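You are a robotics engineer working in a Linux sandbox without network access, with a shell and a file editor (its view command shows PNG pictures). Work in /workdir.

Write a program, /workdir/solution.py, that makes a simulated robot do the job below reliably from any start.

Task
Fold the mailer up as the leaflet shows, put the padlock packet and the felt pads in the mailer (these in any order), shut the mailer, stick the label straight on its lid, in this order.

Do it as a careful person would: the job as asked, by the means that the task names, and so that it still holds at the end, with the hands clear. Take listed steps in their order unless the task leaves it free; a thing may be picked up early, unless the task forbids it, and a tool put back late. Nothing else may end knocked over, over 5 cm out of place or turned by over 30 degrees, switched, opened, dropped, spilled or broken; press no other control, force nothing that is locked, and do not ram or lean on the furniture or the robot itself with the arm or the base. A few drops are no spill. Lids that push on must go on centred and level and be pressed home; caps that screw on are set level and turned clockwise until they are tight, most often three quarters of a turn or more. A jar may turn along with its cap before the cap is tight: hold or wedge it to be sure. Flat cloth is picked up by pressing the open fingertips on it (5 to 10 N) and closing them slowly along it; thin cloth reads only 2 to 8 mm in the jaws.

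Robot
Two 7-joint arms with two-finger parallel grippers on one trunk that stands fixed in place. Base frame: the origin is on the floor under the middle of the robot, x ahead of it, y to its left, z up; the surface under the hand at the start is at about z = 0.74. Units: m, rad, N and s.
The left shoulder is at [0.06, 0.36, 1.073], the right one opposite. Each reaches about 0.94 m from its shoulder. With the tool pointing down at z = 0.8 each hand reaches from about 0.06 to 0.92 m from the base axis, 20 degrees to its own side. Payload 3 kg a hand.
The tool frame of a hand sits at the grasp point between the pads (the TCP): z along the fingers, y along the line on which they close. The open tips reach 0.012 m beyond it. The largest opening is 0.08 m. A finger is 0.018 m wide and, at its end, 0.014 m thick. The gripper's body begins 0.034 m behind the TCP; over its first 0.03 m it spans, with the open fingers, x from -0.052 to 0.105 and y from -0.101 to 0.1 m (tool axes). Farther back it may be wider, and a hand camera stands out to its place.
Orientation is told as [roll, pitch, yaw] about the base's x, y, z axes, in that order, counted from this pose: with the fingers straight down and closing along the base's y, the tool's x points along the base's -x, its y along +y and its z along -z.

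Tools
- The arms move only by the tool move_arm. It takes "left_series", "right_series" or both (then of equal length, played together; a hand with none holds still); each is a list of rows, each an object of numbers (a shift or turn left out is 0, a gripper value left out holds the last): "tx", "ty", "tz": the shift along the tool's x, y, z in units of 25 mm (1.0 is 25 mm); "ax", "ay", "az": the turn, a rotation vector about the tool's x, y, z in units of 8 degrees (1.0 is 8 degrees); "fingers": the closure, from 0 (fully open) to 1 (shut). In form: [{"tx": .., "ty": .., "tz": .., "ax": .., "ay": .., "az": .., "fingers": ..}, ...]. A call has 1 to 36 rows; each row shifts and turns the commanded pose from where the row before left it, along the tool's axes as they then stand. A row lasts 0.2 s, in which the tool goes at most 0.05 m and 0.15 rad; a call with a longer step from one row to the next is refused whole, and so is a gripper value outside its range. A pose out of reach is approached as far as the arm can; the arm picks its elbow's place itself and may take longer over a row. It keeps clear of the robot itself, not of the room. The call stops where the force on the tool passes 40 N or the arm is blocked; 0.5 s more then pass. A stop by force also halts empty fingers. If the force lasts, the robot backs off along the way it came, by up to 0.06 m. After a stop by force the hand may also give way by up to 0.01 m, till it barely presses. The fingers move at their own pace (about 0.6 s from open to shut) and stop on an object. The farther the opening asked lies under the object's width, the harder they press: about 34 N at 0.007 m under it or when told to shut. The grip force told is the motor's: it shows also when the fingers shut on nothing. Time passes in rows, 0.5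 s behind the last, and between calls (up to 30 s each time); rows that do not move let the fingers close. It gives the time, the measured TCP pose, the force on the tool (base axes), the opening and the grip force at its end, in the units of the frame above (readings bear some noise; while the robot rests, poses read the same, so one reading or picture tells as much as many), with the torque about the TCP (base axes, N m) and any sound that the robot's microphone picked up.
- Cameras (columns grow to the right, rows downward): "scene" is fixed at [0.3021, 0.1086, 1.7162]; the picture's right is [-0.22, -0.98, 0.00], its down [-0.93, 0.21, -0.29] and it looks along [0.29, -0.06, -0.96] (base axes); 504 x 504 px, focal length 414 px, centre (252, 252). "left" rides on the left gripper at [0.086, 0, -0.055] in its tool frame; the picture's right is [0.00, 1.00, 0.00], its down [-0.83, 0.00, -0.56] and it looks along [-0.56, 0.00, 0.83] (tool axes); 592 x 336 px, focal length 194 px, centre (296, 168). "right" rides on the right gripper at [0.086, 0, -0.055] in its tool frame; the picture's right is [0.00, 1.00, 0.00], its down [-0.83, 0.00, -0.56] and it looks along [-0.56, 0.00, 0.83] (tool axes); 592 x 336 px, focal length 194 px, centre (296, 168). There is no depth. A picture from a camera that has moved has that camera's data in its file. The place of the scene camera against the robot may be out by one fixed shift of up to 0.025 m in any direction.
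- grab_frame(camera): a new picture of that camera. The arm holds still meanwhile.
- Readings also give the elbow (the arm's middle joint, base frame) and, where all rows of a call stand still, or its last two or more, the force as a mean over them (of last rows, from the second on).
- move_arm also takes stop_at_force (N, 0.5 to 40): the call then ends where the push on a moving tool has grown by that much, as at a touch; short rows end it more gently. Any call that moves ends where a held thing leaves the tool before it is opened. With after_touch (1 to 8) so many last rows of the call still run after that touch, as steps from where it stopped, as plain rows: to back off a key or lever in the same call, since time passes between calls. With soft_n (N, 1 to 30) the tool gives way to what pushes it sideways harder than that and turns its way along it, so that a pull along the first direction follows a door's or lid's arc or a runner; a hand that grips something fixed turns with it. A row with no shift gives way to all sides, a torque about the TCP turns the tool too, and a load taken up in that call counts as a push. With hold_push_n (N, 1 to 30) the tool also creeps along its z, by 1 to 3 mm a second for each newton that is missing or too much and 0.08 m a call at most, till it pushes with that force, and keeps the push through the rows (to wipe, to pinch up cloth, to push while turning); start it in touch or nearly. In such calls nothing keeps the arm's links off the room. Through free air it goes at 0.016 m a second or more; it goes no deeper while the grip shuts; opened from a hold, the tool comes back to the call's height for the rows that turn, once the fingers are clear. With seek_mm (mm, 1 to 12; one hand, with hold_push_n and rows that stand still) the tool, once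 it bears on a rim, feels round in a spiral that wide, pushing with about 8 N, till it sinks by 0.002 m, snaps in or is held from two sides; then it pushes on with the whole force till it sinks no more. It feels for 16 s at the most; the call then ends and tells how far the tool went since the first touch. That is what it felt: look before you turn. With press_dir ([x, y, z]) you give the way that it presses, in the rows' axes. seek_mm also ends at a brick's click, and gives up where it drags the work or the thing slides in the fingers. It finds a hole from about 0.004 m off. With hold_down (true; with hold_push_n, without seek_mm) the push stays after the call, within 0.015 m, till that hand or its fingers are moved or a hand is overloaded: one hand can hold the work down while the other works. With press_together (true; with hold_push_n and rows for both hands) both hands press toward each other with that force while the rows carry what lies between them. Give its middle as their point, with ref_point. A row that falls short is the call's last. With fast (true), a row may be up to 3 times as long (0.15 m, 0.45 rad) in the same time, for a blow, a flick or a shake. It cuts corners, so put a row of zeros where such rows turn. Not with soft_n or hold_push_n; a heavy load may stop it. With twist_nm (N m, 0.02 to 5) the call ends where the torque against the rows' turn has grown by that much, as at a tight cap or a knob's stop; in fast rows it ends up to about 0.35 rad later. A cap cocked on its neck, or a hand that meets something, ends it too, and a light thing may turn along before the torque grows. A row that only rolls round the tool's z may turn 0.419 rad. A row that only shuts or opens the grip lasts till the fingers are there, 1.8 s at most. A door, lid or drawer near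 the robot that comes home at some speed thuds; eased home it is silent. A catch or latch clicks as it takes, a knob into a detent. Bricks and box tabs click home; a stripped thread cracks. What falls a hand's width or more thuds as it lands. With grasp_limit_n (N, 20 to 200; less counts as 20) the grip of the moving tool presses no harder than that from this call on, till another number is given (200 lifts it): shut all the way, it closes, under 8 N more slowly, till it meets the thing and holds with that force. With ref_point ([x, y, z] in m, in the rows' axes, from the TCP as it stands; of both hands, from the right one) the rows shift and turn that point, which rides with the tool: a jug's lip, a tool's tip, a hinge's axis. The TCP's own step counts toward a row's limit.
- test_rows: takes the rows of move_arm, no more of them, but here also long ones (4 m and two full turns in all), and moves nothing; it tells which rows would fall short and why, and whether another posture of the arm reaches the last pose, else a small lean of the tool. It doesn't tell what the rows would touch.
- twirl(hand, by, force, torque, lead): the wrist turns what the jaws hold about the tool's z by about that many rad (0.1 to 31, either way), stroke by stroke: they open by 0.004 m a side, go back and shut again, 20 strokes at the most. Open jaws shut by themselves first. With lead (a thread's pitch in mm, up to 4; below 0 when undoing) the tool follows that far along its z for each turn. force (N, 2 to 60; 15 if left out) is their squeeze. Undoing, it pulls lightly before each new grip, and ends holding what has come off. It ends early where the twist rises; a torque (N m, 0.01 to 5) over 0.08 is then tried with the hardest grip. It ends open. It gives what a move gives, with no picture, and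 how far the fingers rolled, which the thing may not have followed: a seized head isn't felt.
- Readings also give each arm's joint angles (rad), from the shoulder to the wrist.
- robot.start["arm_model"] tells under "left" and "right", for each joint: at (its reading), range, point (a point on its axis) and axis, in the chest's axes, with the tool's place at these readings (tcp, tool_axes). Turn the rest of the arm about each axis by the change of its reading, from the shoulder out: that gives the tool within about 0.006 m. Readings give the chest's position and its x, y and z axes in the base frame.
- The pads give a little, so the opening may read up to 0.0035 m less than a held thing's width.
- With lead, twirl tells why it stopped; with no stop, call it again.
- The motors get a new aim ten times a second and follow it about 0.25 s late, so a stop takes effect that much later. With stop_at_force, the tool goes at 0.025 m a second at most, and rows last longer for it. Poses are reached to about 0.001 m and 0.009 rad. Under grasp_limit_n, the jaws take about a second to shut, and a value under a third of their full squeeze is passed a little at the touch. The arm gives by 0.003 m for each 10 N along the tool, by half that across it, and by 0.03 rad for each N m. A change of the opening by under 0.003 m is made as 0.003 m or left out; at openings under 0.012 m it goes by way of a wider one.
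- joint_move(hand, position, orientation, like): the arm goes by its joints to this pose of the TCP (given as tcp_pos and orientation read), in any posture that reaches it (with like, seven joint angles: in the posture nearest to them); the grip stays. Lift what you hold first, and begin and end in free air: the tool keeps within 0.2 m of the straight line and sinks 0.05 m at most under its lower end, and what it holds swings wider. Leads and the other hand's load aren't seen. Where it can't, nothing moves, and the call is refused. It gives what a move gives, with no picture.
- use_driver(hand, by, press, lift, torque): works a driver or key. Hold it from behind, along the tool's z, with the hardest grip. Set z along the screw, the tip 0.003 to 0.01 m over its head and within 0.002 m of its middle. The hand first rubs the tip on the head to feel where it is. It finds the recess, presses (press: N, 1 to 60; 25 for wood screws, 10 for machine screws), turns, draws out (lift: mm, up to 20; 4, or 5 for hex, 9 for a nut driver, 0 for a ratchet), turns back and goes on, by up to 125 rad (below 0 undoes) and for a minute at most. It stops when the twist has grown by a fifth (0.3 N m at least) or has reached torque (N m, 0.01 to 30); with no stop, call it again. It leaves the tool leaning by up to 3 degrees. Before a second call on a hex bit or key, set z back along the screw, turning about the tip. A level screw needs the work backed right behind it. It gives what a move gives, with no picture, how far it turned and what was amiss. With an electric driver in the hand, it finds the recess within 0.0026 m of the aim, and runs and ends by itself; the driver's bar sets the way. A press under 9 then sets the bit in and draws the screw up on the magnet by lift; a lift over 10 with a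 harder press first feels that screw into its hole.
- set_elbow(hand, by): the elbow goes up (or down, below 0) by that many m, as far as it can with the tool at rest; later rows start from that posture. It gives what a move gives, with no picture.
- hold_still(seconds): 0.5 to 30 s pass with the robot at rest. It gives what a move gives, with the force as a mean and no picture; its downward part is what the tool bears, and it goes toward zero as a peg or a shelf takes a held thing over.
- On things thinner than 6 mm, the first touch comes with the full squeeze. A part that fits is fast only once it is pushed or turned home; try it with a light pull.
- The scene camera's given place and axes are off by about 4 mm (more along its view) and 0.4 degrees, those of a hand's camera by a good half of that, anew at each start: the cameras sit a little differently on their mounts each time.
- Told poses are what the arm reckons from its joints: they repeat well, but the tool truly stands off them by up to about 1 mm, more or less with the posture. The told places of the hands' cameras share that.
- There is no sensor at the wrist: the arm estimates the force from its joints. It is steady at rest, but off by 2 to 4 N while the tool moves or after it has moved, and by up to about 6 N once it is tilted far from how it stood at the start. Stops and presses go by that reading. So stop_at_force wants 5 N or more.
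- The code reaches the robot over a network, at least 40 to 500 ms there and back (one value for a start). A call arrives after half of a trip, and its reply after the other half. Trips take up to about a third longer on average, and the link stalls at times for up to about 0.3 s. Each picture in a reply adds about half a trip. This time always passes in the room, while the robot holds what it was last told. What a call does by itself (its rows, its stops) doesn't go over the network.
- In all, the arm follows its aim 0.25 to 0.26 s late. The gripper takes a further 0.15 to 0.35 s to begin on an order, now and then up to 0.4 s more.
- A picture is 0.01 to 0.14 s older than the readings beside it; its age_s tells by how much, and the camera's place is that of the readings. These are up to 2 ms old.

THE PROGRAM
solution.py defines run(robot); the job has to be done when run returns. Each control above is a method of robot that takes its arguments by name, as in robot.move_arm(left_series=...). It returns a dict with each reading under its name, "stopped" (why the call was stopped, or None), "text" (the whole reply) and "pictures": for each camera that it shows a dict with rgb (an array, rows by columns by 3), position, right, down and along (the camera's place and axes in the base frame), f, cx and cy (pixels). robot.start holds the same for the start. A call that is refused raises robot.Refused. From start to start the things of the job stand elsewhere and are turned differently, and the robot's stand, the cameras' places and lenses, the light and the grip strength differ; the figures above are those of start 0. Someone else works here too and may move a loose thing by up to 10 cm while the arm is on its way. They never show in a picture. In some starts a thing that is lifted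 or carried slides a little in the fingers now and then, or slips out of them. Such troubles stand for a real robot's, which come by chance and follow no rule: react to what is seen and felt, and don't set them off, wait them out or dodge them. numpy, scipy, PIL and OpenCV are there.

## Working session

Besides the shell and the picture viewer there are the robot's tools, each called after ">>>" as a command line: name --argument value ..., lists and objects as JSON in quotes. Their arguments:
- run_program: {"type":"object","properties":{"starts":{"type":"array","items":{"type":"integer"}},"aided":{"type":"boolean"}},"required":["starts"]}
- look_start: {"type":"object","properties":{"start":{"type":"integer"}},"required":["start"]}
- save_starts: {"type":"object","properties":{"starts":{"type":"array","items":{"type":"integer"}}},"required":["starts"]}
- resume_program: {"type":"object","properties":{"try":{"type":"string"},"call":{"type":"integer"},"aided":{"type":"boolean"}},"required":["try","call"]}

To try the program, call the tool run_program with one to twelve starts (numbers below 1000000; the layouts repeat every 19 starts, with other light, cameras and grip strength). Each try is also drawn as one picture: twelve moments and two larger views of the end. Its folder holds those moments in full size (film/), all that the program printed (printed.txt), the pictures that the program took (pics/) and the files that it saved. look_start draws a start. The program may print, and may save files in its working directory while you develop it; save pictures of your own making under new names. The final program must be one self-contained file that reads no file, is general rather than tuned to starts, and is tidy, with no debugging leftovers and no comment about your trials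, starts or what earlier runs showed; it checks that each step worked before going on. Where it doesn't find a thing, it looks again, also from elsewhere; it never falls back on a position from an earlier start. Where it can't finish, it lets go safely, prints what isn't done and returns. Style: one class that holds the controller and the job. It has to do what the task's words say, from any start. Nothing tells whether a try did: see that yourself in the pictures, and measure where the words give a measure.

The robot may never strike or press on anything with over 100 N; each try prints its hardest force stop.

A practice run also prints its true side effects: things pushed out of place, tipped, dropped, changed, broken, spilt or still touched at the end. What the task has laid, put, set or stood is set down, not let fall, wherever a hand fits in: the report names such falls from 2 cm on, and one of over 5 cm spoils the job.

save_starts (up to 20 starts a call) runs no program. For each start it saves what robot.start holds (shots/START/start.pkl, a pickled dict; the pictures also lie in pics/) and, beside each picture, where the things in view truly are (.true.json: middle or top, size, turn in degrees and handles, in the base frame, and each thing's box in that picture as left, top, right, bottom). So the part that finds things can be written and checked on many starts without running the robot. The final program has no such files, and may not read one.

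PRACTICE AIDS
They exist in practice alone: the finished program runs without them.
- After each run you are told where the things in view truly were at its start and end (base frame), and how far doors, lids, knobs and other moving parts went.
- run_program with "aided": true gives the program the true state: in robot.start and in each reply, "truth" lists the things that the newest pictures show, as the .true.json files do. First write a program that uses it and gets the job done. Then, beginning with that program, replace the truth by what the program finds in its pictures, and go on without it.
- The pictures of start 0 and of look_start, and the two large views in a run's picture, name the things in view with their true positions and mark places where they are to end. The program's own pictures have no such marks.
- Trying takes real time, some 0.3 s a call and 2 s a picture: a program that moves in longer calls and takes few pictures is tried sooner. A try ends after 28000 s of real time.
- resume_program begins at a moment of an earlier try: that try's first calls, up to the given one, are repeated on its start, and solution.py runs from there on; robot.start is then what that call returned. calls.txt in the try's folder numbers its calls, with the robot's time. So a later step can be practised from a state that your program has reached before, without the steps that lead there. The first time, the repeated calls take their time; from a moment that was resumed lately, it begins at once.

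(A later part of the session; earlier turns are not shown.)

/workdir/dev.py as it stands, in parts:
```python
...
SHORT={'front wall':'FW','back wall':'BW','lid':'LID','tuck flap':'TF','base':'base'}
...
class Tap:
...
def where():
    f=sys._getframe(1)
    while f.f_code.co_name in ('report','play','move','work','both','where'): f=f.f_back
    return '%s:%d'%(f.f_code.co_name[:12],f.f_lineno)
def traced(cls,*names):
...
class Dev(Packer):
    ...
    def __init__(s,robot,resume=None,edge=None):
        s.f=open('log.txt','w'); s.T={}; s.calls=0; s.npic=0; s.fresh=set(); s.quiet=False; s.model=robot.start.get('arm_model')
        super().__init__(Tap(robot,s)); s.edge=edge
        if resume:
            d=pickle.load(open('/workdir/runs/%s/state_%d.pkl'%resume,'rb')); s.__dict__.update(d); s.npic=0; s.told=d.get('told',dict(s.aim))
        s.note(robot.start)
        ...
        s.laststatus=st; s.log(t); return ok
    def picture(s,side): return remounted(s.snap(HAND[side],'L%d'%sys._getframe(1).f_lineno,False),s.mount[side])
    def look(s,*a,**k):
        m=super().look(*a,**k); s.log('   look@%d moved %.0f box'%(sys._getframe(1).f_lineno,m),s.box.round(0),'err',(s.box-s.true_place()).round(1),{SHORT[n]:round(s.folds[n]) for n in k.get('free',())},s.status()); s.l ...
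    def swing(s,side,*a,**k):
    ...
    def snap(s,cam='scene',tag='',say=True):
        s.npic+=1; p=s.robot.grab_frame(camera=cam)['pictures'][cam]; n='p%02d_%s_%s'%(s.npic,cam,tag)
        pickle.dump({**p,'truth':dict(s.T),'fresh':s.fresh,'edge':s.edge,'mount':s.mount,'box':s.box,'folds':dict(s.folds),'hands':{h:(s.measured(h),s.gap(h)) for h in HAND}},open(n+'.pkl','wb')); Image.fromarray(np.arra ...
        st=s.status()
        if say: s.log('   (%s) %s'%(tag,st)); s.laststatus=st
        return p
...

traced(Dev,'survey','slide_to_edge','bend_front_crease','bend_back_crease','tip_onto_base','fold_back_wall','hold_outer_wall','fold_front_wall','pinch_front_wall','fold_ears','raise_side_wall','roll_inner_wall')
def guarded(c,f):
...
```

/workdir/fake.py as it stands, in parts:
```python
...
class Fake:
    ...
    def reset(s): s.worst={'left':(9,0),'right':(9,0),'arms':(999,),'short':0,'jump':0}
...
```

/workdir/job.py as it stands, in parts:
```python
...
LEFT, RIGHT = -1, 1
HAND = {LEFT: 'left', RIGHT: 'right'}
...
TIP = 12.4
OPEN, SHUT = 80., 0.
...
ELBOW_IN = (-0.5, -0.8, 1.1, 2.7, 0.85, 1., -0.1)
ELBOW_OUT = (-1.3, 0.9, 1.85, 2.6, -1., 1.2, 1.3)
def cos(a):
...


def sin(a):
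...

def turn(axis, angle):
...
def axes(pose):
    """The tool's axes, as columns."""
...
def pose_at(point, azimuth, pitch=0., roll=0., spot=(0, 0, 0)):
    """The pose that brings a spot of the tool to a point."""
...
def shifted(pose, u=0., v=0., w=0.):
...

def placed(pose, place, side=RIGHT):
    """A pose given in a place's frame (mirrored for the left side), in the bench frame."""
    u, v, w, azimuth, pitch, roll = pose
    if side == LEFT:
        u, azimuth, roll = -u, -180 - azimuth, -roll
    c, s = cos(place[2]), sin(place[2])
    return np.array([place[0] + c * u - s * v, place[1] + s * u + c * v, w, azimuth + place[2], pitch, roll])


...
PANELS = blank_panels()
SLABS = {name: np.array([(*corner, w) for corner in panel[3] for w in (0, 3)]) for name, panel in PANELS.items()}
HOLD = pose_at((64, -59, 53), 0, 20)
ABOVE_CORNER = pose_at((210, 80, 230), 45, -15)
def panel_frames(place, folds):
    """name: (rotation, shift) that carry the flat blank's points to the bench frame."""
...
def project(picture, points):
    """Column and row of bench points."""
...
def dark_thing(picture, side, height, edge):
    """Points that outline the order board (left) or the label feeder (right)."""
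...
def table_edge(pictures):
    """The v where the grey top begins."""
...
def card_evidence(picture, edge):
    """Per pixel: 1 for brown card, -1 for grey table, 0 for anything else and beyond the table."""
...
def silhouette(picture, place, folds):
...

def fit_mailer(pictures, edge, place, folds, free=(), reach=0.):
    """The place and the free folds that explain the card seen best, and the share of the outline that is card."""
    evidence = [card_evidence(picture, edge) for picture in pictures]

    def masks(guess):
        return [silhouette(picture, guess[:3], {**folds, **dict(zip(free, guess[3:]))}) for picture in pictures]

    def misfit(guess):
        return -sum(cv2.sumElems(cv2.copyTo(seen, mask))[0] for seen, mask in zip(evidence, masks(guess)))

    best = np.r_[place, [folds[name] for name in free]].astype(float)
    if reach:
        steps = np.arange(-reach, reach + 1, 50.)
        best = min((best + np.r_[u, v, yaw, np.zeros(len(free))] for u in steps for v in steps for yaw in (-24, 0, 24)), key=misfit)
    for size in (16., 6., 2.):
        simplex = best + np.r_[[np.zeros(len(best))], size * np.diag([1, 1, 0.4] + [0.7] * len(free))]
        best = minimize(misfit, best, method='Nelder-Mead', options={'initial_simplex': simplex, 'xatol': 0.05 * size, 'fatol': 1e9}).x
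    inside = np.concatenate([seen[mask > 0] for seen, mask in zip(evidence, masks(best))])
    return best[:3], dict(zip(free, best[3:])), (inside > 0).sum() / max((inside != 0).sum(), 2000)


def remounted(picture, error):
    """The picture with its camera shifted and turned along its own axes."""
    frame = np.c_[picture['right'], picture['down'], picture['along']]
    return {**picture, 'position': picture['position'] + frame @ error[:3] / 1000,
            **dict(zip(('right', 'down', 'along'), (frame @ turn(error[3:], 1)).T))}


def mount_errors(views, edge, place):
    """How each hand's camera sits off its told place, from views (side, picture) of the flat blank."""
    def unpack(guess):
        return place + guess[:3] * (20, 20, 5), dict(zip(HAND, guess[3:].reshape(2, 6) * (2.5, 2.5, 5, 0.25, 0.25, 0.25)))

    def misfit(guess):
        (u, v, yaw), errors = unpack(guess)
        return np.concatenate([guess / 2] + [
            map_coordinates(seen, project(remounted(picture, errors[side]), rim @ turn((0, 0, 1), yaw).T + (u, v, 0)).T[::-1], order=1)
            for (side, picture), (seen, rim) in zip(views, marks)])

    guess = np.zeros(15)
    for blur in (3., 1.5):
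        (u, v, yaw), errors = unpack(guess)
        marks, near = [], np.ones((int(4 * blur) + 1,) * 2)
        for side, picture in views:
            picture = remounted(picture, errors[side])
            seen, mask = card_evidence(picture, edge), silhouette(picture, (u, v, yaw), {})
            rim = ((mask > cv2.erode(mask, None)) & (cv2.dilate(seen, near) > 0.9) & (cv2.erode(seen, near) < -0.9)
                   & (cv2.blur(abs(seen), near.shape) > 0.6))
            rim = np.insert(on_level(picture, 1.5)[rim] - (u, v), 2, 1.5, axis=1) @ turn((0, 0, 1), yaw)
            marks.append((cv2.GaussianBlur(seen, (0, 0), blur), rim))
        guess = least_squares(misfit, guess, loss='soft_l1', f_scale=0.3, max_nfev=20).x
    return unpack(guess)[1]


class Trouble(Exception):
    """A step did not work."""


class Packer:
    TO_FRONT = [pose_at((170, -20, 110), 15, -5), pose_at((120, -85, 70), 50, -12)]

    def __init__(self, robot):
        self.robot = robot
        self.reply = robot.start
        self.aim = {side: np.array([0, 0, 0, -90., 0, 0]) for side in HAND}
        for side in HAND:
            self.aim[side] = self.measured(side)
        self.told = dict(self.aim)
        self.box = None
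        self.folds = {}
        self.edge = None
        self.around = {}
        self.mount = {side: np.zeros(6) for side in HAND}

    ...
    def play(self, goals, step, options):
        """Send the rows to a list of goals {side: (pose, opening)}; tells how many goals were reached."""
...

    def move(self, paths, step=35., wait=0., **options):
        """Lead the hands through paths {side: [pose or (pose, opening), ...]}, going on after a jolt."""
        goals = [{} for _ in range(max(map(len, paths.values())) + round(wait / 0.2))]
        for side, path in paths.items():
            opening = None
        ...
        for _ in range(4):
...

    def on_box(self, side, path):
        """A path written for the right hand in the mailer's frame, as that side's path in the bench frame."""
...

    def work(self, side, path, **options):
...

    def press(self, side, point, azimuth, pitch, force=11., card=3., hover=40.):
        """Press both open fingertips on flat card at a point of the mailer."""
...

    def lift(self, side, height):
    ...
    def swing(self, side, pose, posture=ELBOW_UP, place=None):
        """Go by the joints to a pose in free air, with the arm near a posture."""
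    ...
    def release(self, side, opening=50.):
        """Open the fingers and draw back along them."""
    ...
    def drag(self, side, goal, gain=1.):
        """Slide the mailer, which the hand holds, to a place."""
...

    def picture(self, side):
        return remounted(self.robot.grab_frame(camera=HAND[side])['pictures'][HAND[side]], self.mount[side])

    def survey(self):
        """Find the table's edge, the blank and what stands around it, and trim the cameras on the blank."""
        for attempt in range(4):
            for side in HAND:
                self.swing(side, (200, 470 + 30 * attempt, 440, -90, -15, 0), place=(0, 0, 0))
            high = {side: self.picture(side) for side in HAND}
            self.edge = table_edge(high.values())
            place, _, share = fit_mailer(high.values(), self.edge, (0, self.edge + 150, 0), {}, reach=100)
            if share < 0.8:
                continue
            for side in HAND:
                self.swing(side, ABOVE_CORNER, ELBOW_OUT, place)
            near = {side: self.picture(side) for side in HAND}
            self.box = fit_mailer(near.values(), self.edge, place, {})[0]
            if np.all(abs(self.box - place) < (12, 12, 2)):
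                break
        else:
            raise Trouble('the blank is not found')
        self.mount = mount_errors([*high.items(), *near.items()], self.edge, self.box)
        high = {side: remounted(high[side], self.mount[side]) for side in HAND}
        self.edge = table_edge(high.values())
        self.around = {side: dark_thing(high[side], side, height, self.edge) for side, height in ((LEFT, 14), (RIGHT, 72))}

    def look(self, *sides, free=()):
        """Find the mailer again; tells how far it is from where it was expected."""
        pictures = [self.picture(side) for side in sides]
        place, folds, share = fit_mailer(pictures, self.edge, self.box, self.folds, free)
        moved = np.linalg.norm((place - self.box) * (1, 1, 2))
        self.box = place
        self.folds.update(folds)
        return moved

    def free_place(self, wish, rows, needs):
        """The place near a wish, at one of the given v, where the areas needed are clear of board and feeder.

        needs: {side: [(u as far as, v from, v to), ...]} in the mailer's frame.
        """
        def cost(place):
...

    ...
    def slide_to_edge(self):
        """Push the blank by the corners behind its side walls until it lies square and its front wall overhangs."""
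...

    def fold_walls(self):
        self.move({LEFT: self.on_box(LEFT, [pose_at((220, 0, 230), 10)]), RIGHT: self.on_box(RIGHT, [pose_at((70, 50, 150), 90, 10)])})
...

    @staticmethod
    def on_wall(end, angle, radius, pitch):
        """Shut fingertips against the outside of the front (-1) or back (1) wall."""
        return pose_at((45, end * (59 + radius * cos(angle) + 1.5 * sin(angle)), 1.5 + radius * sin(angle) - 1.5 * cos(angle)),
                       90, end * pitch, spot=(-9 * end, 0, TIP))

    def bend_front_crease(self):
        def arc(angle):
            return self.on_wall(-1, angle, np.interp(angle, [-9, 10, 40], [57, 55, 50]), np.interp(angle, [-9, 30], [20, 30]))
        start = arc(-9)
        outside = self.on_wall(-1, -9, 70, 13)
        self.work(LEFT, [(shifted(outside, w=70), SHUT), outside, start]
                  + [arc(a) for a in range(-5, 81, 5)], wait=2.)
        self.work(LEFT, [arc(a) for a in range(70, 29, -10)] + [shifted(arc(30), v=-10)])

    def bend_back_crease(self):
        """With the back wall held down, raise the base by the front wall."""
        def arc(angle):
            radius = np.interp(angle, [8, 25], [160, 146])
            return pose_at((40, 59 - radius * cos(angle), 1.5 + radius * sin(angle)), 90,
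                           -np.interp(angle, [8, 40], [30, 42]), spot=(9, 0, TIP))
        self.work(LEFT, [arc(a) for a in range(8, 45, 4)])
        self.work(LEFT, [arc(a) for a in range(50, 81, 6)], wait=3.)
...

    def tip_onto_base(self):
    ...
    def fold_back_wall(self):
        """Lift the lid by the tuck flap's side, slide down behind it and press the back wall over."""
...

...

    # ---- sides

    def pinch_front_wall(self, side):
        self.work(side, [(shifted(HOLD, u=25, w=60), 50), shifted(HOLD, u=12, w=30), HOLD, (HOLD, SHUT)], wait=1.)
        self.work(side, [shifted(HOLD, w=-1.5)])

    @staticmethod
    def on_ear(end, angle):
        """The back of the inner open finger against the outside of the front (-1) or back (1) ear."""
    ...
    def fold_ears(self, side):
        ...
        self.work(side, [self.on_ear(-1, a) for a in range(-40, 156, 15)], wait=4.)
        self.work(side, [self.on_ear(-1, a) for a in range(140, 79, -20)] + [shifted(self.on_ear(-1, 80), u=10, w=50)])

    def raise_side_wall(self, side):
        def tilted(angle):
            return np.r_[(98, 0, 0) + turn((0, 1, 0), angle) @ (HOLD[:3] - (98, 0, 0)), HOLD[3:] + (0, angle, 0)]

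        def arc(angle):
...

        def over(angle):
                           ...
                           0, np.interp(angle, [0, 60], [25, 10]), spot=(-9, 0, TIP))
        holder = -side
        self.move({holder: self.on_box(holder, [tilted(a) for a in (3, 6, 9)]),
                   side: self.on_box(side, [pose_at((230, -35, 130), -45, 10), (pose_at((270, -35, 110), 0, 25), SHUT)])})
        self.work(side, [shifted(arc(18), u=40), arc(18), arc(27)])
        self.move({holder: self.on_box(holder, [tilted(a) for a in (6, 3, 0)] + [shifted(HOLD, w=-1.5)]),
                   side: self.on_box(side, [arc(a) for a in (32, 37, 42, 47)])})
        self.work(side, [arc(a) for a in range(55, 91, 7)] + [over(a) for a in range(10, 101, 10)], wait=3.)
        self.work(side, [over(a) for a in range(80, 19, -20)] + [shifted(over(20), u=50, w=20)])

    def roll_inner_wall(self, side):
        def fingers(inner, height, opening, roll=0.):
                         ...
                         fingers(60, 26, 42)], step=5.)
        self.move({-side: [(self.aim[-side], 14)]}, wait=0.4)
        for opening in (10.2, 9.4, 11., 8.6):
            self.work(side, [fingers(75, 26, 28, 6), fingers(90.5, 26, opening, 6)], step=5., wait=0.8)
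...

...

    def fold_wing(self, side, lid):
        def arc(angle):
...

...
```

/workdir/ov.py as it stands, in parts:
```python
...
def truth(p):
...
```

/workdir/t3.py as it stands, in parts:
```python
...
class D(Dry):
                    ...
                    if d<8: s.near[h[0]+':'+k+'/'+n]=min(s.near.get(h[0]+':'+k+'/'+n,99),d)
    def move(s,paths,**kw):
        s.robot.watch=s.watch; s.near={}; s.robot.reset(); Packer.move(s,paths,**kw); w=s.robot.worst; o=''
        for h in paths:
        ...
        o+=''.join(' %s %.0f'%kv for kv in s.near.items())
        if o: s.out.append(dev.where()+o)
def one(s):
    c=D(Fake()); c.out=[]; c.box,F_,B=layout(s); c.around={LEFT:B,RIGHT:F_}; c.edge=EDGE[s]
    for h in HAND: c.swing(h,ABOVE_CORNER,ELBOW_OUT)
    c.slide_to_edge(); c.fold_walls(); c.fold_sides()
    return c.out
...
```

```bash
cd /workdir; for r in 028 029 030; do echo "## $r"; cut -c1-190 runs/${r}_start14/log.txt | grep -v "^ *swing" | grep -E "BW=1[0-9][0-9]|FW=1[0-9][0-9]|==" -B1 | head -24; done; grep -n "def fold_back_wall" -A32 job_old1.py
```

```text
## 028
        ~lBE=-7 rBE=89 rWT=38 rIW=66 lFE=-12 rFE=89 rOW=51 BW=81 FW=86 LID=-13 box[1 -1 1|0] t0
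== rolled: call 90, t=218
## 029
 88.0 266 L[-30 -39 50] F[-2 -5 1] {f+/FW 0, f-/FW 0} ARMS 38 body/body
        lBE=-10 rBE=-10 BW=80 FW=124 ~LID=-14 box[-2 6 1|-1] t0
 89.7 267 L[-30 -25 37] e[-0 -2 5|0] F[-5 -9 16] {f+/FW 0, f-/FW 0} ARMS 24 body/body
        lBE=-10 rBE=-10 lFE=-20 rFE=-20 BW=80 FW=145 ~LID=-14 box[-2 7 1|-2] t0
 90.8 268 L[-30 -24 35] e[-0 -2 6|0] F[-6 -9 20] {f+/FW 0, f-/FW 0} ARMS 22 body/body
        lBE=-10 rBE=-10 lFE=-30 rFE=-30 BW=80 FW=148 ~LID=-14 box[-2 7 1|-2] t0
 91.9 268 L[-30 -22 33] e[-0 -2 7|0] F[-7 -8 21] {f+/FW 0, f-/FW 0} ARMS 21 body/body
        lBE=-10 rBE=-10 lFE=-44 rFE=-44 BW=80 FW=152 ~LID=-14 box[-2 7 1|-2] t0
 93.0 268 L[-30 -21 31] e[0 -1 7|0] F[-5 -8 22] {body/lFE 0, f+/FW 0, f-/FW 0} ARMS 21 body/body
        lBE=-10 rBE=-10 lFE=-60 rFE=-65 BW=80 FW=157 ~LID=-14 box[-2 7 1|-2] t0
 94.1 268 L[-30 -20 30] e[0 -2 10|0] F[-6 -8 28] {body/lFE 0, f+/FW 0, f-/FW 0} ARMS 21 body/body
        lBE=-10 rBE=-10 lFE=-60 rFE=-66 BW=80 FW=158 ~LID=-14 box[-2 7 1|-2] t0
101.7 269 L[-30 -20 30] e[0 -2 10|0] F[-6 -8 29] {body/lFE 0, f+/FW 0, f-/FW 0} ARMS 21 body/body
        lBE=-10 rBE=-10 lFE=-60 rFE=-67 BW=80 FW=158 ~LID=-14 box[-2 7 1|-2] t0
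--
   () lBE=-10 rBE=-10 lFE=-33 ~rFE=-38 BW=80 FW=94 LID=-14 box[-2 7 1|-2] t0
== front wall: call 43, t=104
## 030
   () lBE=-10 ~rBE=-10 lFE=-33 rFE=-38 BW=79 FW=90 LID=-14 box[0 0 1|0] t0
== pinched: call 52, t=128
--
        lBE=-10 rBE=90 lFE=-33 rFE=4 BW=70 FW=90 ~LID=-14 box[0 0 2|0] t0
== ears: call 62, t=158
--
   () lOW=3 lBE=-6 rBE=90 lFE=-33 rFE=4 BW=70 FW=90 ~LID=-14 box[-1 -0 9|0] t4
== raised: call 70, t=174
--
   () lBE=-7 rBE=90 ~lFE=-33 rFE=4 BW=91 FW=90 LID=-12 TF=2 box[0 0 2|0] t0
== flap: call 74, t=188
--
   () ~lBE=-7 rBE=90 ~lFE=-33 rFE=4 BW=91 FW=90 LID=-12 TF=2 box[-1 1 2|0] t0
== rolled: call 89, t=210
243:    def fold_back_wall(self):
244-        def arc(angle, radius, pitch=None):
245-            pitch = np.interp(angle, [25, 60, 90, 150], [30, 45, 45, 28]) if pitch is None else pitch
246-            return pose_at((45, 59 + radius * cos(angle) + 1.5 * sin(angle), 1.5 + radius * sin(angle) - 1.5 * cos(angle)),
247-                           90, pitch, spot=(-9, 0, TIP))
248-        self.work(RIGHT, [(shifted(arc(22, 262, 20), w=130), SHUT), arc(22, 255, 20), arc(22, 222)])
249-        self.work(RIGHT, [arc(a, 222) for a in range(25, 86, 5)] + [arc(88, 150), arc(92, 82)]
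250-                  + [arc(a, 78) for a in range(100, 131, 10)])
251-        self.work(RIGHT, [arc(a, 76) for a in (135, 140, 144, 148, 151)], wait=6.)
252-        self.work(RIGHT, [arc(a, 80) for a in range(140, 89, -10)] + [shifted(arc(90, 80), v=70, w=30)])
253-
254-    def fold_front_wall(self):
255-        hold = pose_at((140, 22, 1.8), 90, 0, spot=(0, 0, TIP))
256-        self.lift(LEFT, 35)
257-        self.move({RIGHT: self.on_box(RIGHT, [pose_at((260, 150, 130), 90, 20), (shifted(hold, u=90, w=60), OPEN),
258-                                              shifted(hold, u=50, w=8), shifted(hold, w=6)]),
259-                   LEFT: self.on_box(LEFT, [pose_at((30, -20, 40), -90, 10), pose_at((30, -30, 110), -90, 10),
260-                                            (pose_at((30, -135, 100), -90, 20), SHUT)])})
261-        self.work(RIGHT, [shifted(hold, w=-4.5)], step=3.)
262-
263-        def arc(angle):
264-            return self.on_front_wall(angle, np.interp(angle, [100, 140], [51, 57]), np.interp(angle, [30, 60], [30, 35]), 30)
265-        self.work(LEFT, [shifted(arc(30), v=-25), arc(30)] + [arc(a) for a in range(40, 91, 10)])
266-        self.work(LEFT, [arc(a) for a in range(100, 131, 10)])
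267-        self.work(LEFT, [arc(a) for a in range(135, 156, 5)])
268-        for a in (158,161,164,167): self.work(LEFT, [arc(a)], step=2.)
269-        self.rest(6); self.work(LEFT, [arc(167)])
270-        self.work(LEFT, [arc(a) for a in range(140, 69, -10)] + [shifted(arc(70), v=-15, w=40)])
271-
272-    def pinch_front_wall(self, side):
273-        grip = pose_at((64, -59, 53), 0, PINCH)
274-        self.work(side, [(shifted(grip, u=25, w=60), 50), shifted(grip, u=12, w=30), grip, (grip, SHUT)], wait=1.)
275-        self.work(side, [shifted(grip, w=-1.5)])
```

```bash
cd /workdir; export OMP_NUM_THREADS=1 OPENBLAS_NUM_THREADS=1; cp job.py job_old3.py; python3 - <<'E'
s=open('job.py').read()
def rep(a,b,n=1):
    global s
    assert s.count(a)>=1,a
    s=s.replace(a,b)
rep("HOLD = pose_at(","""RIMS = {name: np.array([(*point, w) for a, b in zip(panel[3], np.roll(panel[3], 1, axis=0)) for w in (0, 3)
                        for point in np.linspace(a, b, int(np.linalg.norm(a - b) / 5) + 1, endpoint=False)])
        for name, panel in PANELS.items()}
HOLD = pose_at(""")
a=s.index("def fit_mailer("); b=s.index("class Trouble")
s=s[:a]+'''def remounted(picture, error):
    """The picture with its camera shifted and turned along its own axes."""
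    frame = np.c_[picture['right'], picture['down'], picture['along']]
    return {**picture, 'position': picture['position'] + frame @ error[:3] / 1000,
            **dict(zip(('right', 'down', 'along'), (frame @ turn(error[3:], 1)).T))}


def cover_card(pictures, place, folds, free=(), reach=0.):
    """The place and folds whose silhouette covers the card seen best, and the share of it that is card."""
    def masks(guess):
        return [silhouette(picture, guess[:3], {**folds, **dict(zip(free, guess[3:]))}) for picture in pictures]

    def misfit(guess):
        return -sum(cv2.sumElems(cv2.copyTo(picture['card'], mask))[0] for picture, mask in zip(pictures, masks(guess)))

    best = np.r_[place, [folds[name] for name in free]].astype(float)
    if reach:
        steps = np.arange(-reach, reach + 1, 50.)
        best = min((best + np.r_[u, v, yaw, np.zeros(len(free))] for u in steps for v in steps for yaw in (-24, 0, 24)), key=misfit)
    for size in (16., 6.):
        simplex = best + np.r_[[np.zeros(len(best))], size * np.diag([1, 1, 0.4] + [0.7] * len(free))]
        best = minimize(misfit, best, method='Nelder-Mead', options={'initial_simplex': simplex, 'xatol': 0.1 * size, 'fatol': 1e9}).x
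    inside = np.concatenate([picture['card'][mask > 0] for picture, mask in zip(pictures, masks(best))])
    return best[:3], {**folds, **dict(zip(free, best[3:]))}, (inside > 0).sum() / max((inside != 0).sum(), 2000)


def trace_card(pictures, place, folds, free=(), trim=False):
    """Draw the mailer's outline onto the edges seen: its place, its folds and, if asked, each camera's mount error."""
    def unpack(guess):
        errors = guess[3 + len(free):].reshape(-1, 6) * (2.5, 2.5, 5, 0.25, 0.25, 0.25)
        return (place + guess[:3] * (20, 20, 5), {**folds, **{name: folds[name] + 10 * x for name, x in zip(free, guess[3:])}},
                dict(zip(HAND, errors)))

    def outlines(guess):
        *shape, errors = unpack(guess)
        rims = np.concatenate([RIMS[name] @ rotation.T + shift for name, (rotation, shift) in panel_frames(*shape).items()])
        views = [remounted(picture, errors[picture['side']]) if trim else picture for picture in pictures]
        return [(view, project(view, rims).T[::-1]) for view in views]

    def misfit(guess):
        return np.concatenate([guess / 2] + [map_coordinates(seen, pixels[:, used], order=1, mode='nearest')
                                             for (_, pixels), (seen, used) in zip(outlines(guess), marks)])

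    guess = np.zeros(3 + len(free) + 12 * trim)
    for blur in (5., 3., 2., 1.2):
        marks, near = [], np.ones((int(4 * blur) + 1,) * 2)
        for view, pixels in outlines(guess):
            card = view['card']
            border = ((cv2.erode(silhouette(view, *unpack(guess)[:2]), None) == 0) & (cv2.blur(abs(card), near.shape) > 0.6)
                      & (cv2.dilate(card, near) > 0.9) & (cv2.erode(card, near) < -0.9))
            marks.append((cv2.GaussianBlur(card, (0, 0), blur), map_coordinates(border, pixels, order=0)))
        guess = least_squares(misfit, guess, loss='cauchy', f_scale=0.4, max_nfev=12).x
    return unpack(guess)


'''+s[b:]
open('job.py','w').write(s)
E
cat > t9.py <<'E'
import sys,pickle,glob,time,re; from job import *; from ov import truth; import dev
def load(f,mount=None):
    p=pickle.load(open(f,'rb')); side=LEFT if 'left' in f else RIGHT
    p=remounted(p,(mount or p['mount'])[side]); p['side']=side; p['card']=card_evidence(p,p['edge'] or 300); return p
for run in sorted(glob.glob('runs/037_*')):
    fs=[f for f in sorted(glob.glob(run+'/p[0-9]*.pkl')) if 'scene' not in f]
    Z={LEFT:np.zeros(6),RIGHT:np.zeros(6)}; P=[load(f,Z) for f in fs[:4]]
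    for p in P: p['card']=card_evidence(p,P[3]['edge'])
    tp,_=truth(P[3]); t=time.time(); pl,_,E=trace_card(P,tp+(3,3,1),{},trim=True); print(run,(pl-tp).round(1),E[LEFT].round(1),E[RIGHT].round(1),'%.1fs'%(time.time()-t))
    P=[load(f,E) for f in fs[4:]]; i=0
    while i<len(P):
        n=2 if i+1<len(P) and P[i]['side']==LEFT and P[i+1]['side']==RIGHT and np.allclose(P[i]['hands'][LEFT][0],P[i+1]['hands'][LEFT][0],atol=.5) else 1
        G=P[i:i+n]; i+=n; p=G[-1]; tp,fo=truth(p); exp=dict(p['folds']); 
        if p['truth']['mailer']['tilt']>10 and 'base' in exp: fo['base']=p['truth']['mailer']['tilt']; tp=tp-np.r_[59*(1-cos(fo['base']))*np.array([-sin(tp[2]),cos(tp[2])]),0]
        elif 'base' in exp: del exp['base']
        t=time.time(); pl,f1,share=cover_card(G,p['box'],exp,[k for k in ('back wall','lid') if k in exp]); pl2,f2,_=trace_card(G,pl,f1,list(exp))
        print('   ',n,'%.2f'%share,(pl-tp).round(1),(pl2-tp).round(1),' '.join('%s %.0f/%.0f'%(dev.SHORT[k],f2[k],fo.get(k,0)) for k in exp),'%.1fs'%(time.time()-t))
E
timeout 500 python3 t9.py
```

```text
runs/037_start12 [-0.5 -0.9  0.6] [-0.1 -0.9 -7.6 -0.   0.1  0. ] [-0.1 -0.3 -2.1 -0.1  0.1 -0.3] 0.5s
    2 0.87 [-0.3 -0.9  0.6] [-0.2 -1.   0.6]  0.2s
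    2 0.90 [ 0.5 -1.4 -0.2] [ 0.6 -1.4 -0.1]  0.2s
    1 0.84 [-0.6 -2.1 -0.4] [-1.1 -1.7 -0.3]  0.1s
    2 0.91 [-0.8  1.1 -0.1] [-0.8  0.4 -0.1] base 27/27 FW 38/38 BW 27/27 LID 0/0 0.3s
    1 0.71 [0.6 3.5 0.4] [-1.7  1.8 -0. ] FW 40/38 BW 28/26 LID -1/0 0.2s
    2 0.91 [-1.9 -2.1 -0.3] [-2.1 -0.6  0.2] FW 36/37 BW 78/77 LID -30/-28 lBE -30/-2 rBE -30/-2 0.4s
    1 0.89 [-0.7  7.8  2.3] [-1.9  6.6  2.3] FW 38/37 BW 83/77 LID -38/-28 lBE -30/-2 rBE -30/-2 0.2s
    1 0.83 [-1.2 -2.   0.1] [-1.7 -2.4  0.2] FW 90/90 BW 90/73 LID -75/-28 lBE -30/-2 rBE -30/-2 lFE -12/-12 rFE -13/-12 0.3s
runs/037_start8 [ 0.1  0.3 -0.2] [ 0.5 -0.2  3.3  0.  -0.1 -0.1] [ 0.3  0.7 -1.6  0.  -0.1 -0.2] 0.6s
    2 0.89 [ 0.6  0.2 -0.1] [ 0.2  0.3 -0.2]  0.2s
    2 0.91 [-0.4  0.1  0.1] [0.  0.5 0.2]  0.2s
    1 0.87 [ 0.  -0.8 -0. ] [-0.6 -0.1  0. ]  0.1s
    2 0.93 [-0.7  1.1 -0.1] [-0.8  0.1 -0. ] base 28/27 FW 37/38 BW 27/27 LID 1/0 0.4s
    1 0.73 [-0.1  1.5  0.2] [-0.8  0.4 -0. ] FW 37/38 BW 26/26 LID 1/0 0.2s
    2 0.95 [-1.9  6.  -0.8] [-0.5  0.3  0.7] FW 38/37 BW 52/53 LID 1/-0 lBE -1/0 rBE -30/0 0.4s
    1 0.93 [ 1.4 -1.   0.6] [-1.2  1.3  1.1] FW 38/37 BW 54/53 LID -1/-0 lBE -1/0 rBE -30/0 0.3s
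runs/037_start9 [0.6 0.  0.2] [ 0.5 -3.7 -1.1  0.   0.2 -0. ] [-1.4  2.5  1.4 -0.1 -0.3 -0.1] 0.5s
    2 0.89 [0.6 0.1 0.3] [0.9 0.  0.3]  0.2s
    2 0.92 [ 0.5  0.  -0. ] [ 0.6  0.2 -0. ]  0.2s
    1 0.87 [ 1.5 -0.2 -0.2] [1.6 1.1 0. ]  0.1s
    2 0.93 [ 0.4  1.2 -0.1] [ 0.8  0.  -0.2] base 28/27 FW 38/38 BW 28/27 LID -1/0 0.3s
    1 0.74 [ 2.5  1.2 -0. ] [ 1.3  1.6 -0.1] FW 36/38 BW 25/26 LID 2/0 0.2s
    2 0.97 [ 1.5 -0.  -0.4] [ 0.8  0.3 -0.3] FW 38/38 BW 82/82 LID -31/-30 lBE -33/-18 rBE -1/-18 0.3s
    1 0.93 [ 2.   0.4 -0. ] [ 0.8 -0.  -0.3] FW 38/38 BW 80/81 LID -29/-30 lBE -30/-18 rBE -30/-18 0.2s
    1 0.93 [0.3 6.8 1.5] [ 0.1  0.9 -0.3] FW 90/90 BW 78/77 LID -31/-31 lBE -31/-18 rBE -24/-18 lFE -13/-14 rFE -11/-14 0.2s
    1 0.86 [-8.2  9.8 -3. ] [-7.1  5.6 -3. ] FW 84/88 BW 84/77 LID -38/-32 lBE 90/88 rBE -33/-14 lFE 90/85 rFE -12/-13 lOW 95/49 lWT 90/32 lIW 90/71 0.3s
```

```bash
cd /workdir; python3 - <<'E'
s=open('job.py').read()
def rep(a,b,n=1):
    global s
    assert s.count(a)>=1,a
    s=s.replace(a,b)
def between(a,b,new):
    global s
    i=s.index(a); j=s.index(b,i); s=s[:i]+new+s[j:]
rep('''def placed(pose, place, side=RIGHT):''','''def swung(pose, point, axis, angle):
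    """A pose turned about an axis through a point."""
    spin = turn(axis, angle)
    angles = Rotation.from_matrix(spin @ axes(pose) * [1, -1, -1]).as_euler('ZYX', degrees=True)
    angles[0] += 360 * np.round((pose[3] - angles[0]) / 360)
    return np.r_[point + spin @ (pose[:3] - point), angles]


def placed(pose, place, side=RIGHT):''')
between("    def move(self, paths","    def on_box(",'''    def goals(self, paths, wait):
        """Paths {side: [pose or (pose, opening), ...]} as a list of goals; the hands' aims become their ends."""
        goals = [{} for _ in range(max(map(len, paths.values())) + round(wait / 0.2))]
        for side, path in paths.items():
            opening = None
            for index, goal in enumerate(goals):
                item = path[min(index, len(path) - 1)]
                goal[side] = self.aim[side], opening = item if isinstance(item, tuple) else (item, opening)
        return goals

    def move(self, paths, step=35., wait=0., **options):
        """Lead the hands through their paths, going on after a jolt."""
        goals = self.goals(paths, wait)
        for _ in range(4):
            strayed = {side: (self.aim[side], None) for side in HAND
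                       if side not in paths and not np.allclose(self.told[side], self.aim[side])}
            if strayed:
                self.play([strayed], 5., {})
            goals = goals[self.play(goals, step, options):]
            if not goals:
                return
        raise Trouble('the arm is held up')

    def push(self, side, path, step=35., wait=0.):
        """Follow a path in the mailer's frame; if the hand is stopped, go back the way it came."""
        way = [self.aim[side]] + self.on_box(side, path)
        done = self.play(self.goals({side: way[1:]}, wait), step, {})
        if done < len(path):
            self.move({side: way[done::-1]})
        return done >= len(path)

''')
rep("force=11., card=3., hover=40.):","force=19., card=3., hover=40.):")
between("    def picture(self","    def free_place",'''    def picture(self, side):
        picture = remounted(self.robot.grab_frame(camera=HAND[side])['pictures'][HAND[side]], self.mount[side])
        return {**picture, 'side': side, 'card': card_evidence(picture, self.edge)}

    def survey(self):
        """Find the table's edge, the blank and what stands around it, and trim the cameras on the blank."""
        for attempt in range(4):
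            for side in HAND:
                self.swing(side, (200, 470 + 30 * attempt, 440, -90, -15, 0), place=(0, 0, 0))
            high = [self.picture(side) for side in HAND]
            self.edge = table_edge(high)
            for picture in high:
                picture['card'] = card_evidence(picture, self.edge)
            place, _, share = cover_card(high, (0, self.edge + 150, 0), {}, reach=100)
            if share < 0.75:
                continue
            for side in HAND:
                self.swing(side, ABOVE_CORNER, ELBOW_OUT, place)
            near = [self.picture(side) for side in HAND]
            self.box = cover_card(near, place, {})[0]
            if np.all(abs(self.box - place) < (12, 12, 2)):
                break
        else:
            raise Trouble('the blank is not found')
        self.box, _, self.mount = trace_card(high + near, self.box, {}, trim=True)
        high = [remounted(picture, self.mount[picture['side']]) for picture in high]
        self.edge = table_edge(high)
        self.around = {side: dark_thing(picture, side, height, self.edge) for side, picture, height in zip(HAND, high, (14, 72))}

    def look(self, *sides, held=False):
        """Find the mailer and its loose folds again; tells how far it is from where it was expected."""
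        pictures = [self.picture(side) for side in sides]
        coarse = [name for name in ('base', 'back wall', 'lid') if name in self.loose]
        place, folds, share = cover_card(pictures, self.box, self.folds, coarse)
        if share < 0.7 and not held:
            place, folds, share = cover_card(pictures, self.box, self.folds, coarse, reach=100)
        place, self.folds, _ = trace_card(pictures, place, folds, sorted(self.loose))
        if held:
            place[1:] = self.box[1:]
        moved = np.linalg.norm((place - self.box) * (1, 1, 2))
        self.box = place
        return moved

    def expect(self, folds, loose=True):
        """Note what folds should be by now; loose ones are measured at each look."""
        self.folds.update(folds)
        self.loose = self.loose | set(folds) if loose else self.loose - set(folds)

''')
rep("        self.edge = None\n","        self.loose = set()\n        self.edge = 0.\n")
between("    def fold_walls(self):","    @staticmethod\n    def on_wall",'''    def crease_walls(self):
        """Bend the creases of front and back wall so far that a finger fits under the front wall and under the lid."""
        self.move({LEFT: self.on_box(LEFT, [pose_at((220, 0, 230), 10)]), RIGHT: self.on_box(RIGHT, [pose_at((70, 50, 150), 90, 10)])})
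        self.press(RIGHT, (42, 28), 90, 28)
        place = self.box
        if self.look(LEFT) < 8:
            self.box = (place + self.box) / 2
            self.work(LEFT, self.TO_FRONT)
            self.bend_front_crease()
            self.lift(RIGHT, 30)
            self.press(RIGHT, (45, 95), 90, 28, hover=6.)
            self.bend_back_crease()
            self.expect({'base': 27., 'front wall': 38., 'back wall': 27.})
            self.work(LEFT, [pose_at((80, -105, 170), 80, -15)])
        self.lift(RIGHT, 40)
        self.move({LEFT: self.on_box(LEFT, [pose_at((170, -20, 240), 30), ABOVE_CORNER]),
                   RIGHT: self.on_box(RIGHT, [pose_at((70, 130, 150), 90, 20), ABOVE_CORNER])})
        self.look(LEFT, RIGHT)
        return self.folds.get('back wall', 0) > 17

    def fold_walls(self):
        for _ in range(3):
            self.slide_to_edge()
            if self.crease_walls():
                break
        else:
            raise Trouble('the walls do not come off the table')
        for _ in range(3):
            self.swing(LEFT, (260, 60, 260, 0, -10, 0))
            self.swing(RIGHT, (90, 0, 220, -90, 0, 0), ELBOW_IN)
            self.tip_onto_base()
            self.expect({'base': 0.}, loose=False)
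            place = self.box
            if self.look(LEFT) < 10:
                self.box = (place + self.box) / 2
                self.fold_back_wall()
            self.lift(RIGHT, 30)
            self.work(RIGHT, [pose_at((20, -60, 120), -90, 10), pose_at((150, -30, 200), -90)])
            self.swing(LEFT, (250, 20, 250, 10, 0, 0), ELBOW_OUT)
            self.swing(RIGHT, (170, 70, 260, 90, 0, 0), ELBOW_OUT)
            self.look(LEFT, RIGHT)
            if self.folds['back wall'] > 70:
                break
        else:
            raise Trouble('the back wall does not stand')
        for _ in range(4):
            self.hold_outer_wall()
            self.work(LEFT, self.TO_FRONT)
            self.fold_front_wall()
            self.move({LEFT: self.on_box(LEFT, [pose_at((90, -90, 150), 60, -10), pose_at((180, -20, 220), 20), pose_at((250, 20, 250), 10)]),
                       RIGHT: self.on_box(RIGHT, [pose_at((180, 35, 130), 90), pose_at((170, 70, 260), 90)])})
            self.look(LEFT, RIGHT)
            if self.folds['front wall'] > 88:
                return
        raise Trouble('the front wall does not stand')

    def fold_sides(self):
        rows = np.arange(max(410, self.edge + 90), max(460, self.edge + 130), 10)
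        hand = [(305, -140, 150), (200, 150, 230)]
        self.work(LEFT, [pose_at((130, -50, 190), 0)])
        self.pinch_front_wall(LEFT)
        self.drag(LEFT, self.free_place((50, 460), rows, {LEFT: [(232, -60, 60)], RIGHT: [(232, -90, 60), (145, 60, 130)]}))
        for side in (LEFT, RIGHT):
            self.swing(-side, (170, -40, 200, 0, 10, 0), ELBOW_OUT)
            if side == RIGHT:
                self.look(LEFT, RIGHT)
            self.pinch_front_wall(-side)
            if side == LEFT:
                self.release(side)
                self.work(side, [pose_at((220, -20, 200), 0, 0)])
            else:
                self.drag(LEFT, self.free_place((-50, 460), rows, {LEFT: [(105, -60, 60)], RIGHT: hand}))
            self.swing(side, (250, 0, 200, -30, 0, 0), ELBOW_OUT)
            self.look(side, held=True)
            self.fold_ears(side)
            self.raise_side_wall(side)
            if side == LEFT:
                self.release(RIGHT)
                self.move({LEFT: self.on_box(LEFT, [pose_at((230, 20, 230), 0)]), RIGHT: self.on_box(RIGHT, [pose_at((230, 40, 260), 0)])})
                self.look(LEFT, RIGHT)
                self.pinch_flap(RIGHT)
                self.stand_lid(RIGHT)
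                self.look(LEFT)
            self.roll_inner_wall(side)
            self.expect({f'{HAND[side]} {part}': 90. for part in ('front ear', 'back ear', 'outer wall', 'wall top', 'inner wall')}
                        | {'front wall': 90., 'back wall': 90.}, loose=False)
            self.work(side, [pose_at((150, -20, 200), -90)])
            if side == LEFT:
                self.release(RIGHT, OPEN)
                self.work(RIGHT, [pose_at((230, 40, 260), 0)])

''')
between("    def fold_back_wall(self):","    # ---- sides",'''    def fold_back_wall(self):
        """Lift the lid by the tuck flap's side, slide down behind it and press the back wall over."""
        def hook(angle, radius=205.):
            azimuth = np.interp(angle, [40, 90], [0, 90])
            out = 1.5 + 14 * sin(angle) * cos(azimuth)
            point = (np.interp(radius, [78, 205], [45, 72]), 59 + radius * cos(angle) + out * sin(angle),
                     1.5 + radius * sin(angle) - out * cos(angle))
            pose = pose_at(point, azimuth, np.interp(angle, [40, 90], [28, 42]), spot=(-9, 0, TIP))
            return swung(pose, point, (0, 1, 0), np.interp(angle, [70, 90], [0, 12]) * (radius > 130))

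        def arc(angle):
            return self.on_wall(1, angle, 78, np.interp(angle, [90, 150], [45, 28]))
        first = self.folds['back wall'] + 0.7 * self.folds.get('lid', 0) - 11
        start = hook(first)
        self.work(LEFT, [(shifted(start, u=70, w=130), SHUT), shifted(start, u=45, w=10)])
        self.expect({'lid': self.folds.get('lid', 0.)})
        if self.push(LEFT, [hook(a) for a in np.linspace(first, 90, 15)] + [hook(90, radius) for radius in range(180, 79, -25)]
                     + [arc(a) for a in (*range(90, 131, 5), *range(133, 152, 3))], wait=5.):
            self.work(LEFT, [arc(a) for a in range(140, 79, -10)] + [shifted(arc(80), v=75, w=10), shifted(arc(80), u=150, v=75, w=50)])
            self.expect({'back wall': 80., 'lid': -15., 'left back ear': -10., 'right back ear': -10.})
        else:
            self.expect({'back wall': 50.})
        self.work(LEFT, [pose_at((290, 190, 220), 45, 10)])

    def hold_outer_wall(self):
        hold = pose_at((163, 15, 1.8), 90, 0, spot=(0, 0, TIP))
        self.work(RIGHT, [(shifted(hold, u=20, v=20, w=110), OPEN), shifted(hold, u=15, w=30), shifted(hold, w=6)])
        self.work(RIGHT, [shifted(hold, w=-6.5)], step=3.)

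    def fold_front_wall(self):
        def arc(angle):
            return shifted(self.on_wall(-1, angle, np.interp(angle, [100, 140], [52, 57]), 30), u=-8)
        first = int(min(self.folds['front wall'] - 8, 70))
        self.work(LEFT, [(shifted(arc(first), v=-25, w=50), SHUT), shifted(arc(first), v=-25)])
        if self.push(LEFT, [arc(a) for a in range(first, 141, 4)]):
            self.lift(RIGHT, 40)
            if self.push(LEFT, [arc(a) for a in range(143, 168, 3)], step=3., wait=6.):
                self.expect({'front wall': 92., 'left front ear': -25., 'right front ear': -25.})
            self.work(LEFT, [arc(a) for a in range(150, 69, -10)] + [shifted(arc(70), v=-15, w=40)])
        else:
            self.expect({'front wall': 65.})
            self.lift(RIGHT, 40)

''')
rep('''        self.work(side, [shifted(HOLD, w=-1.5)])

    @staticmethod''','''        self.work(side, [shifted(HOLD, w=-1.5)])
        self.expect({'front wall': 90.})

    @staticmethod''')
rep('''[shifted(self.on_ear(-1, 80), u=10, w=50)])
''','''[shifted(self.on_ear(-1, 80), u=10, w=50)])
        self.expect({f'{HAND[side]} front ear': 87., f'{HAND[side]} back ear': 87.})
''')
rep('''            return np.r_[(98, 0, 0) + turn((0, 1, 0), angle) @ (HOLD[:3] - (98, 0, 0)), HOLD[3:] + (0, angle, 0)]
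''','''            return swung(shifted(hold, w=1.5), placed(pose_at((98, 0, 0), 0), self.box, holder)[:3],
                         (-sin(self.box[2]), cos(self.box[2]), 0), holder * angle)
''')
rep('''        holder = -side
        self.move({holder: self.on_box(holder, [tilted(a) for a in (3, 6, 9)]),''','''        holder, hold = -side, self.aim[-side]
        self.move({holder: [tilted(a) for a in (3, 6, 9)],''')
rep("self.move({holder: self.on_box(holder, [tilted(a) for a in (6, 3, 0)] + [shifted(HOLD, w=-1.5)]),","self.move({holder: [tilted(a) for a in (6, 3, 0)] + [hold],")
rep('''[shifted(over(20), u=50, w=20)])
''','''[shifted(over(20), u=50, w=20)])
        self.expect({f'{HAND[side]} {part}': angle for part, angle in (('outer wall', 48.), ('wall top', 28.), ('inner wall', 38.))})
''')
rep("        self.move({-side: [(self.aim[-side], 14)]}, wait=0.4)\n","")
between("    @staticmethod\n    def on_flap","    def fold_wing",'''    @staticmethod
    def on_flap(wall, lid, flap):
        """A grip on the end of the tuck flap, for given folds."""
        tool, shift = panel_frames((0, 0, 0), {'back wall': wall, 'lid': lid, 'tuck flap': flap})['tuck flap']
        lean = turn((1, 0, 0), wall - 90 + lid + flap) @ turn((0, 1, 0), 15)
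        return np.r_[tool @ (45, 275, 1.5) + shift, Rotation.from_matrix(lean).as_euler('ZYX', degrees=True)]

    def pinch_flap(self, side):
        wall, lid = self.folds['back wall'], self.folds['lid']
        grip = self.on_flap(wall, lid, 0)
        grip = swung(grip, grip[:3], (1, 0, 0), max(0, 70 - wall - lid))
        self.work(side, [(shifted(grip, u=90, w=50), OPEN), shifted(grip, *(-45 * axes(grip)[:, 2])), grip, (grip, SHUT)], wait=1.)

    def stand_lid(self, side):
        """With the flap held, bring the back wall upright and press the mailer on the table."""
        now = np.array([self.folds['back wall'], self.folds['lid'], 0])
        now[2] = max(0, 70 - now[0] - now[1]) / 2
        goal = np.array([91, -12, 8])
        self.work(side, [self.on_flap(*(now + (goal - now) * k / 6)) for k in range(1, 7)] + [shifted(self.on_flap(*goal), w=-2.5)], step=8.)
        self.expect({'back wall': 91., 'lid': -12., 'tuck flap': 8.})

''')
open('job.py','w').write(s)
s=open('dev.py').read()
rep("def picture(s,side): return remounted(s.snap(HAND[side],'L%d'%sys._getframe(1).f_lineno,False),s.mount[side])","""def picture(s,side):
        p=remounted(s.snap(HAND[side],'L%d'%sys._getframe(2).f_lineno,False),s.mount[side]); return {**p,'side':side,'card':card_evidence(p,s.edge)}""")
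rep("{SHORT[n]:round(s.folds[n]) for n in k.get('free',())}","' '.join('%s:%.0f'%(SHORT[n],s.folds[n]) for n in sorted(s.loose) if 'ear' not in n),'|'")
rep("super().__init__(Tap(robot,s)); s.edge=edge","super().__init__(Tap(robot,s))")
rep("('report','play','move','work','both','where')","('report','play','move','work','both','where','push','lift')")
rep("'folds':dict(s.folds),","'folds':dict(s.folds),'loose':set(s.loose),")
rep("traced(Dev,'survey','slide_to_edge','bend_front_crease','bend_back_crease','tip_onto_base','fold_back_wall','hold_outer_wall','fold_front_wall','pinch_front_wall','fold_ears','raise_side_wall','roll_inner_wall')",
    "traced(Dev,'slide_to_edge','crease_walls','fold_back_wall','fold_front_wall','fold_walls','pinch_front_wall','fold_ears','raise_side_wall','pinch_flap','stand_lid','roll_inner_wall','fold_sides')")
open('dev.py','w').write(s)
s=open('t3.py').read()
rep("c.slide_to_edge(); c.fold_walls()","c.fold_walls()")
rep("    def move(s,paths,**kw):\n        s.robot.watch=s.watch; s.near={}; s.robot.reset(); Packer.move(s,paths,**kw);","    def move(s,paths,**kw): Packer.move(s,paths,**kw)\n    def play(s,goals,step,options):\n        paths=goals[0]; s.robot.watch=s.watch; s.near={}; s.robot.reset(); n=Packer.play(s,goals,step,options);")
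rep("        if o: s.out.append(dev.where()+o)\n","        if o: s.out.append(dev.where()+o)\n        return n\n")
open('t3.py','w').write(s)
E
export OMP_NUM_THREADS=1 OPENBLAS_NUM_THREADS=1; timeout 500 python3 t3.py 8 9 12 6 0 17
```

```text
slide_to_edg:478 1 9{l:f+/board 5}
slide_to_edg:479 1 9{l:f+/board 4 l:f-/board 7}
fold_walls:523 1 8{r:q4}
fold_back_wa:625 6 8{arms -8 body/l7} 9{arms -8 body/l7} 12{arms -8 body/l7} 6{arms -8 body/l7} 0{arms -8 body/l7} 17{arms -8 body/l7}
fold_back_wa:627 6 8{arms -1 body/l7} 9{arms -1 body/l7 SHORT 4} 12{arms -1 body/l7} 6{arms -1 body/l7} 0{arms -1 body/l7} 17{arms -1 body/l7}
roll_inner_w:712 6 8{arms 3 l7/body} 9{arms 3 l7/body} 12{arms 3 l7/body} 6{arms 3 l7/body} 0{arms 3 l7/body} 17{arms 3 l7/body}
```

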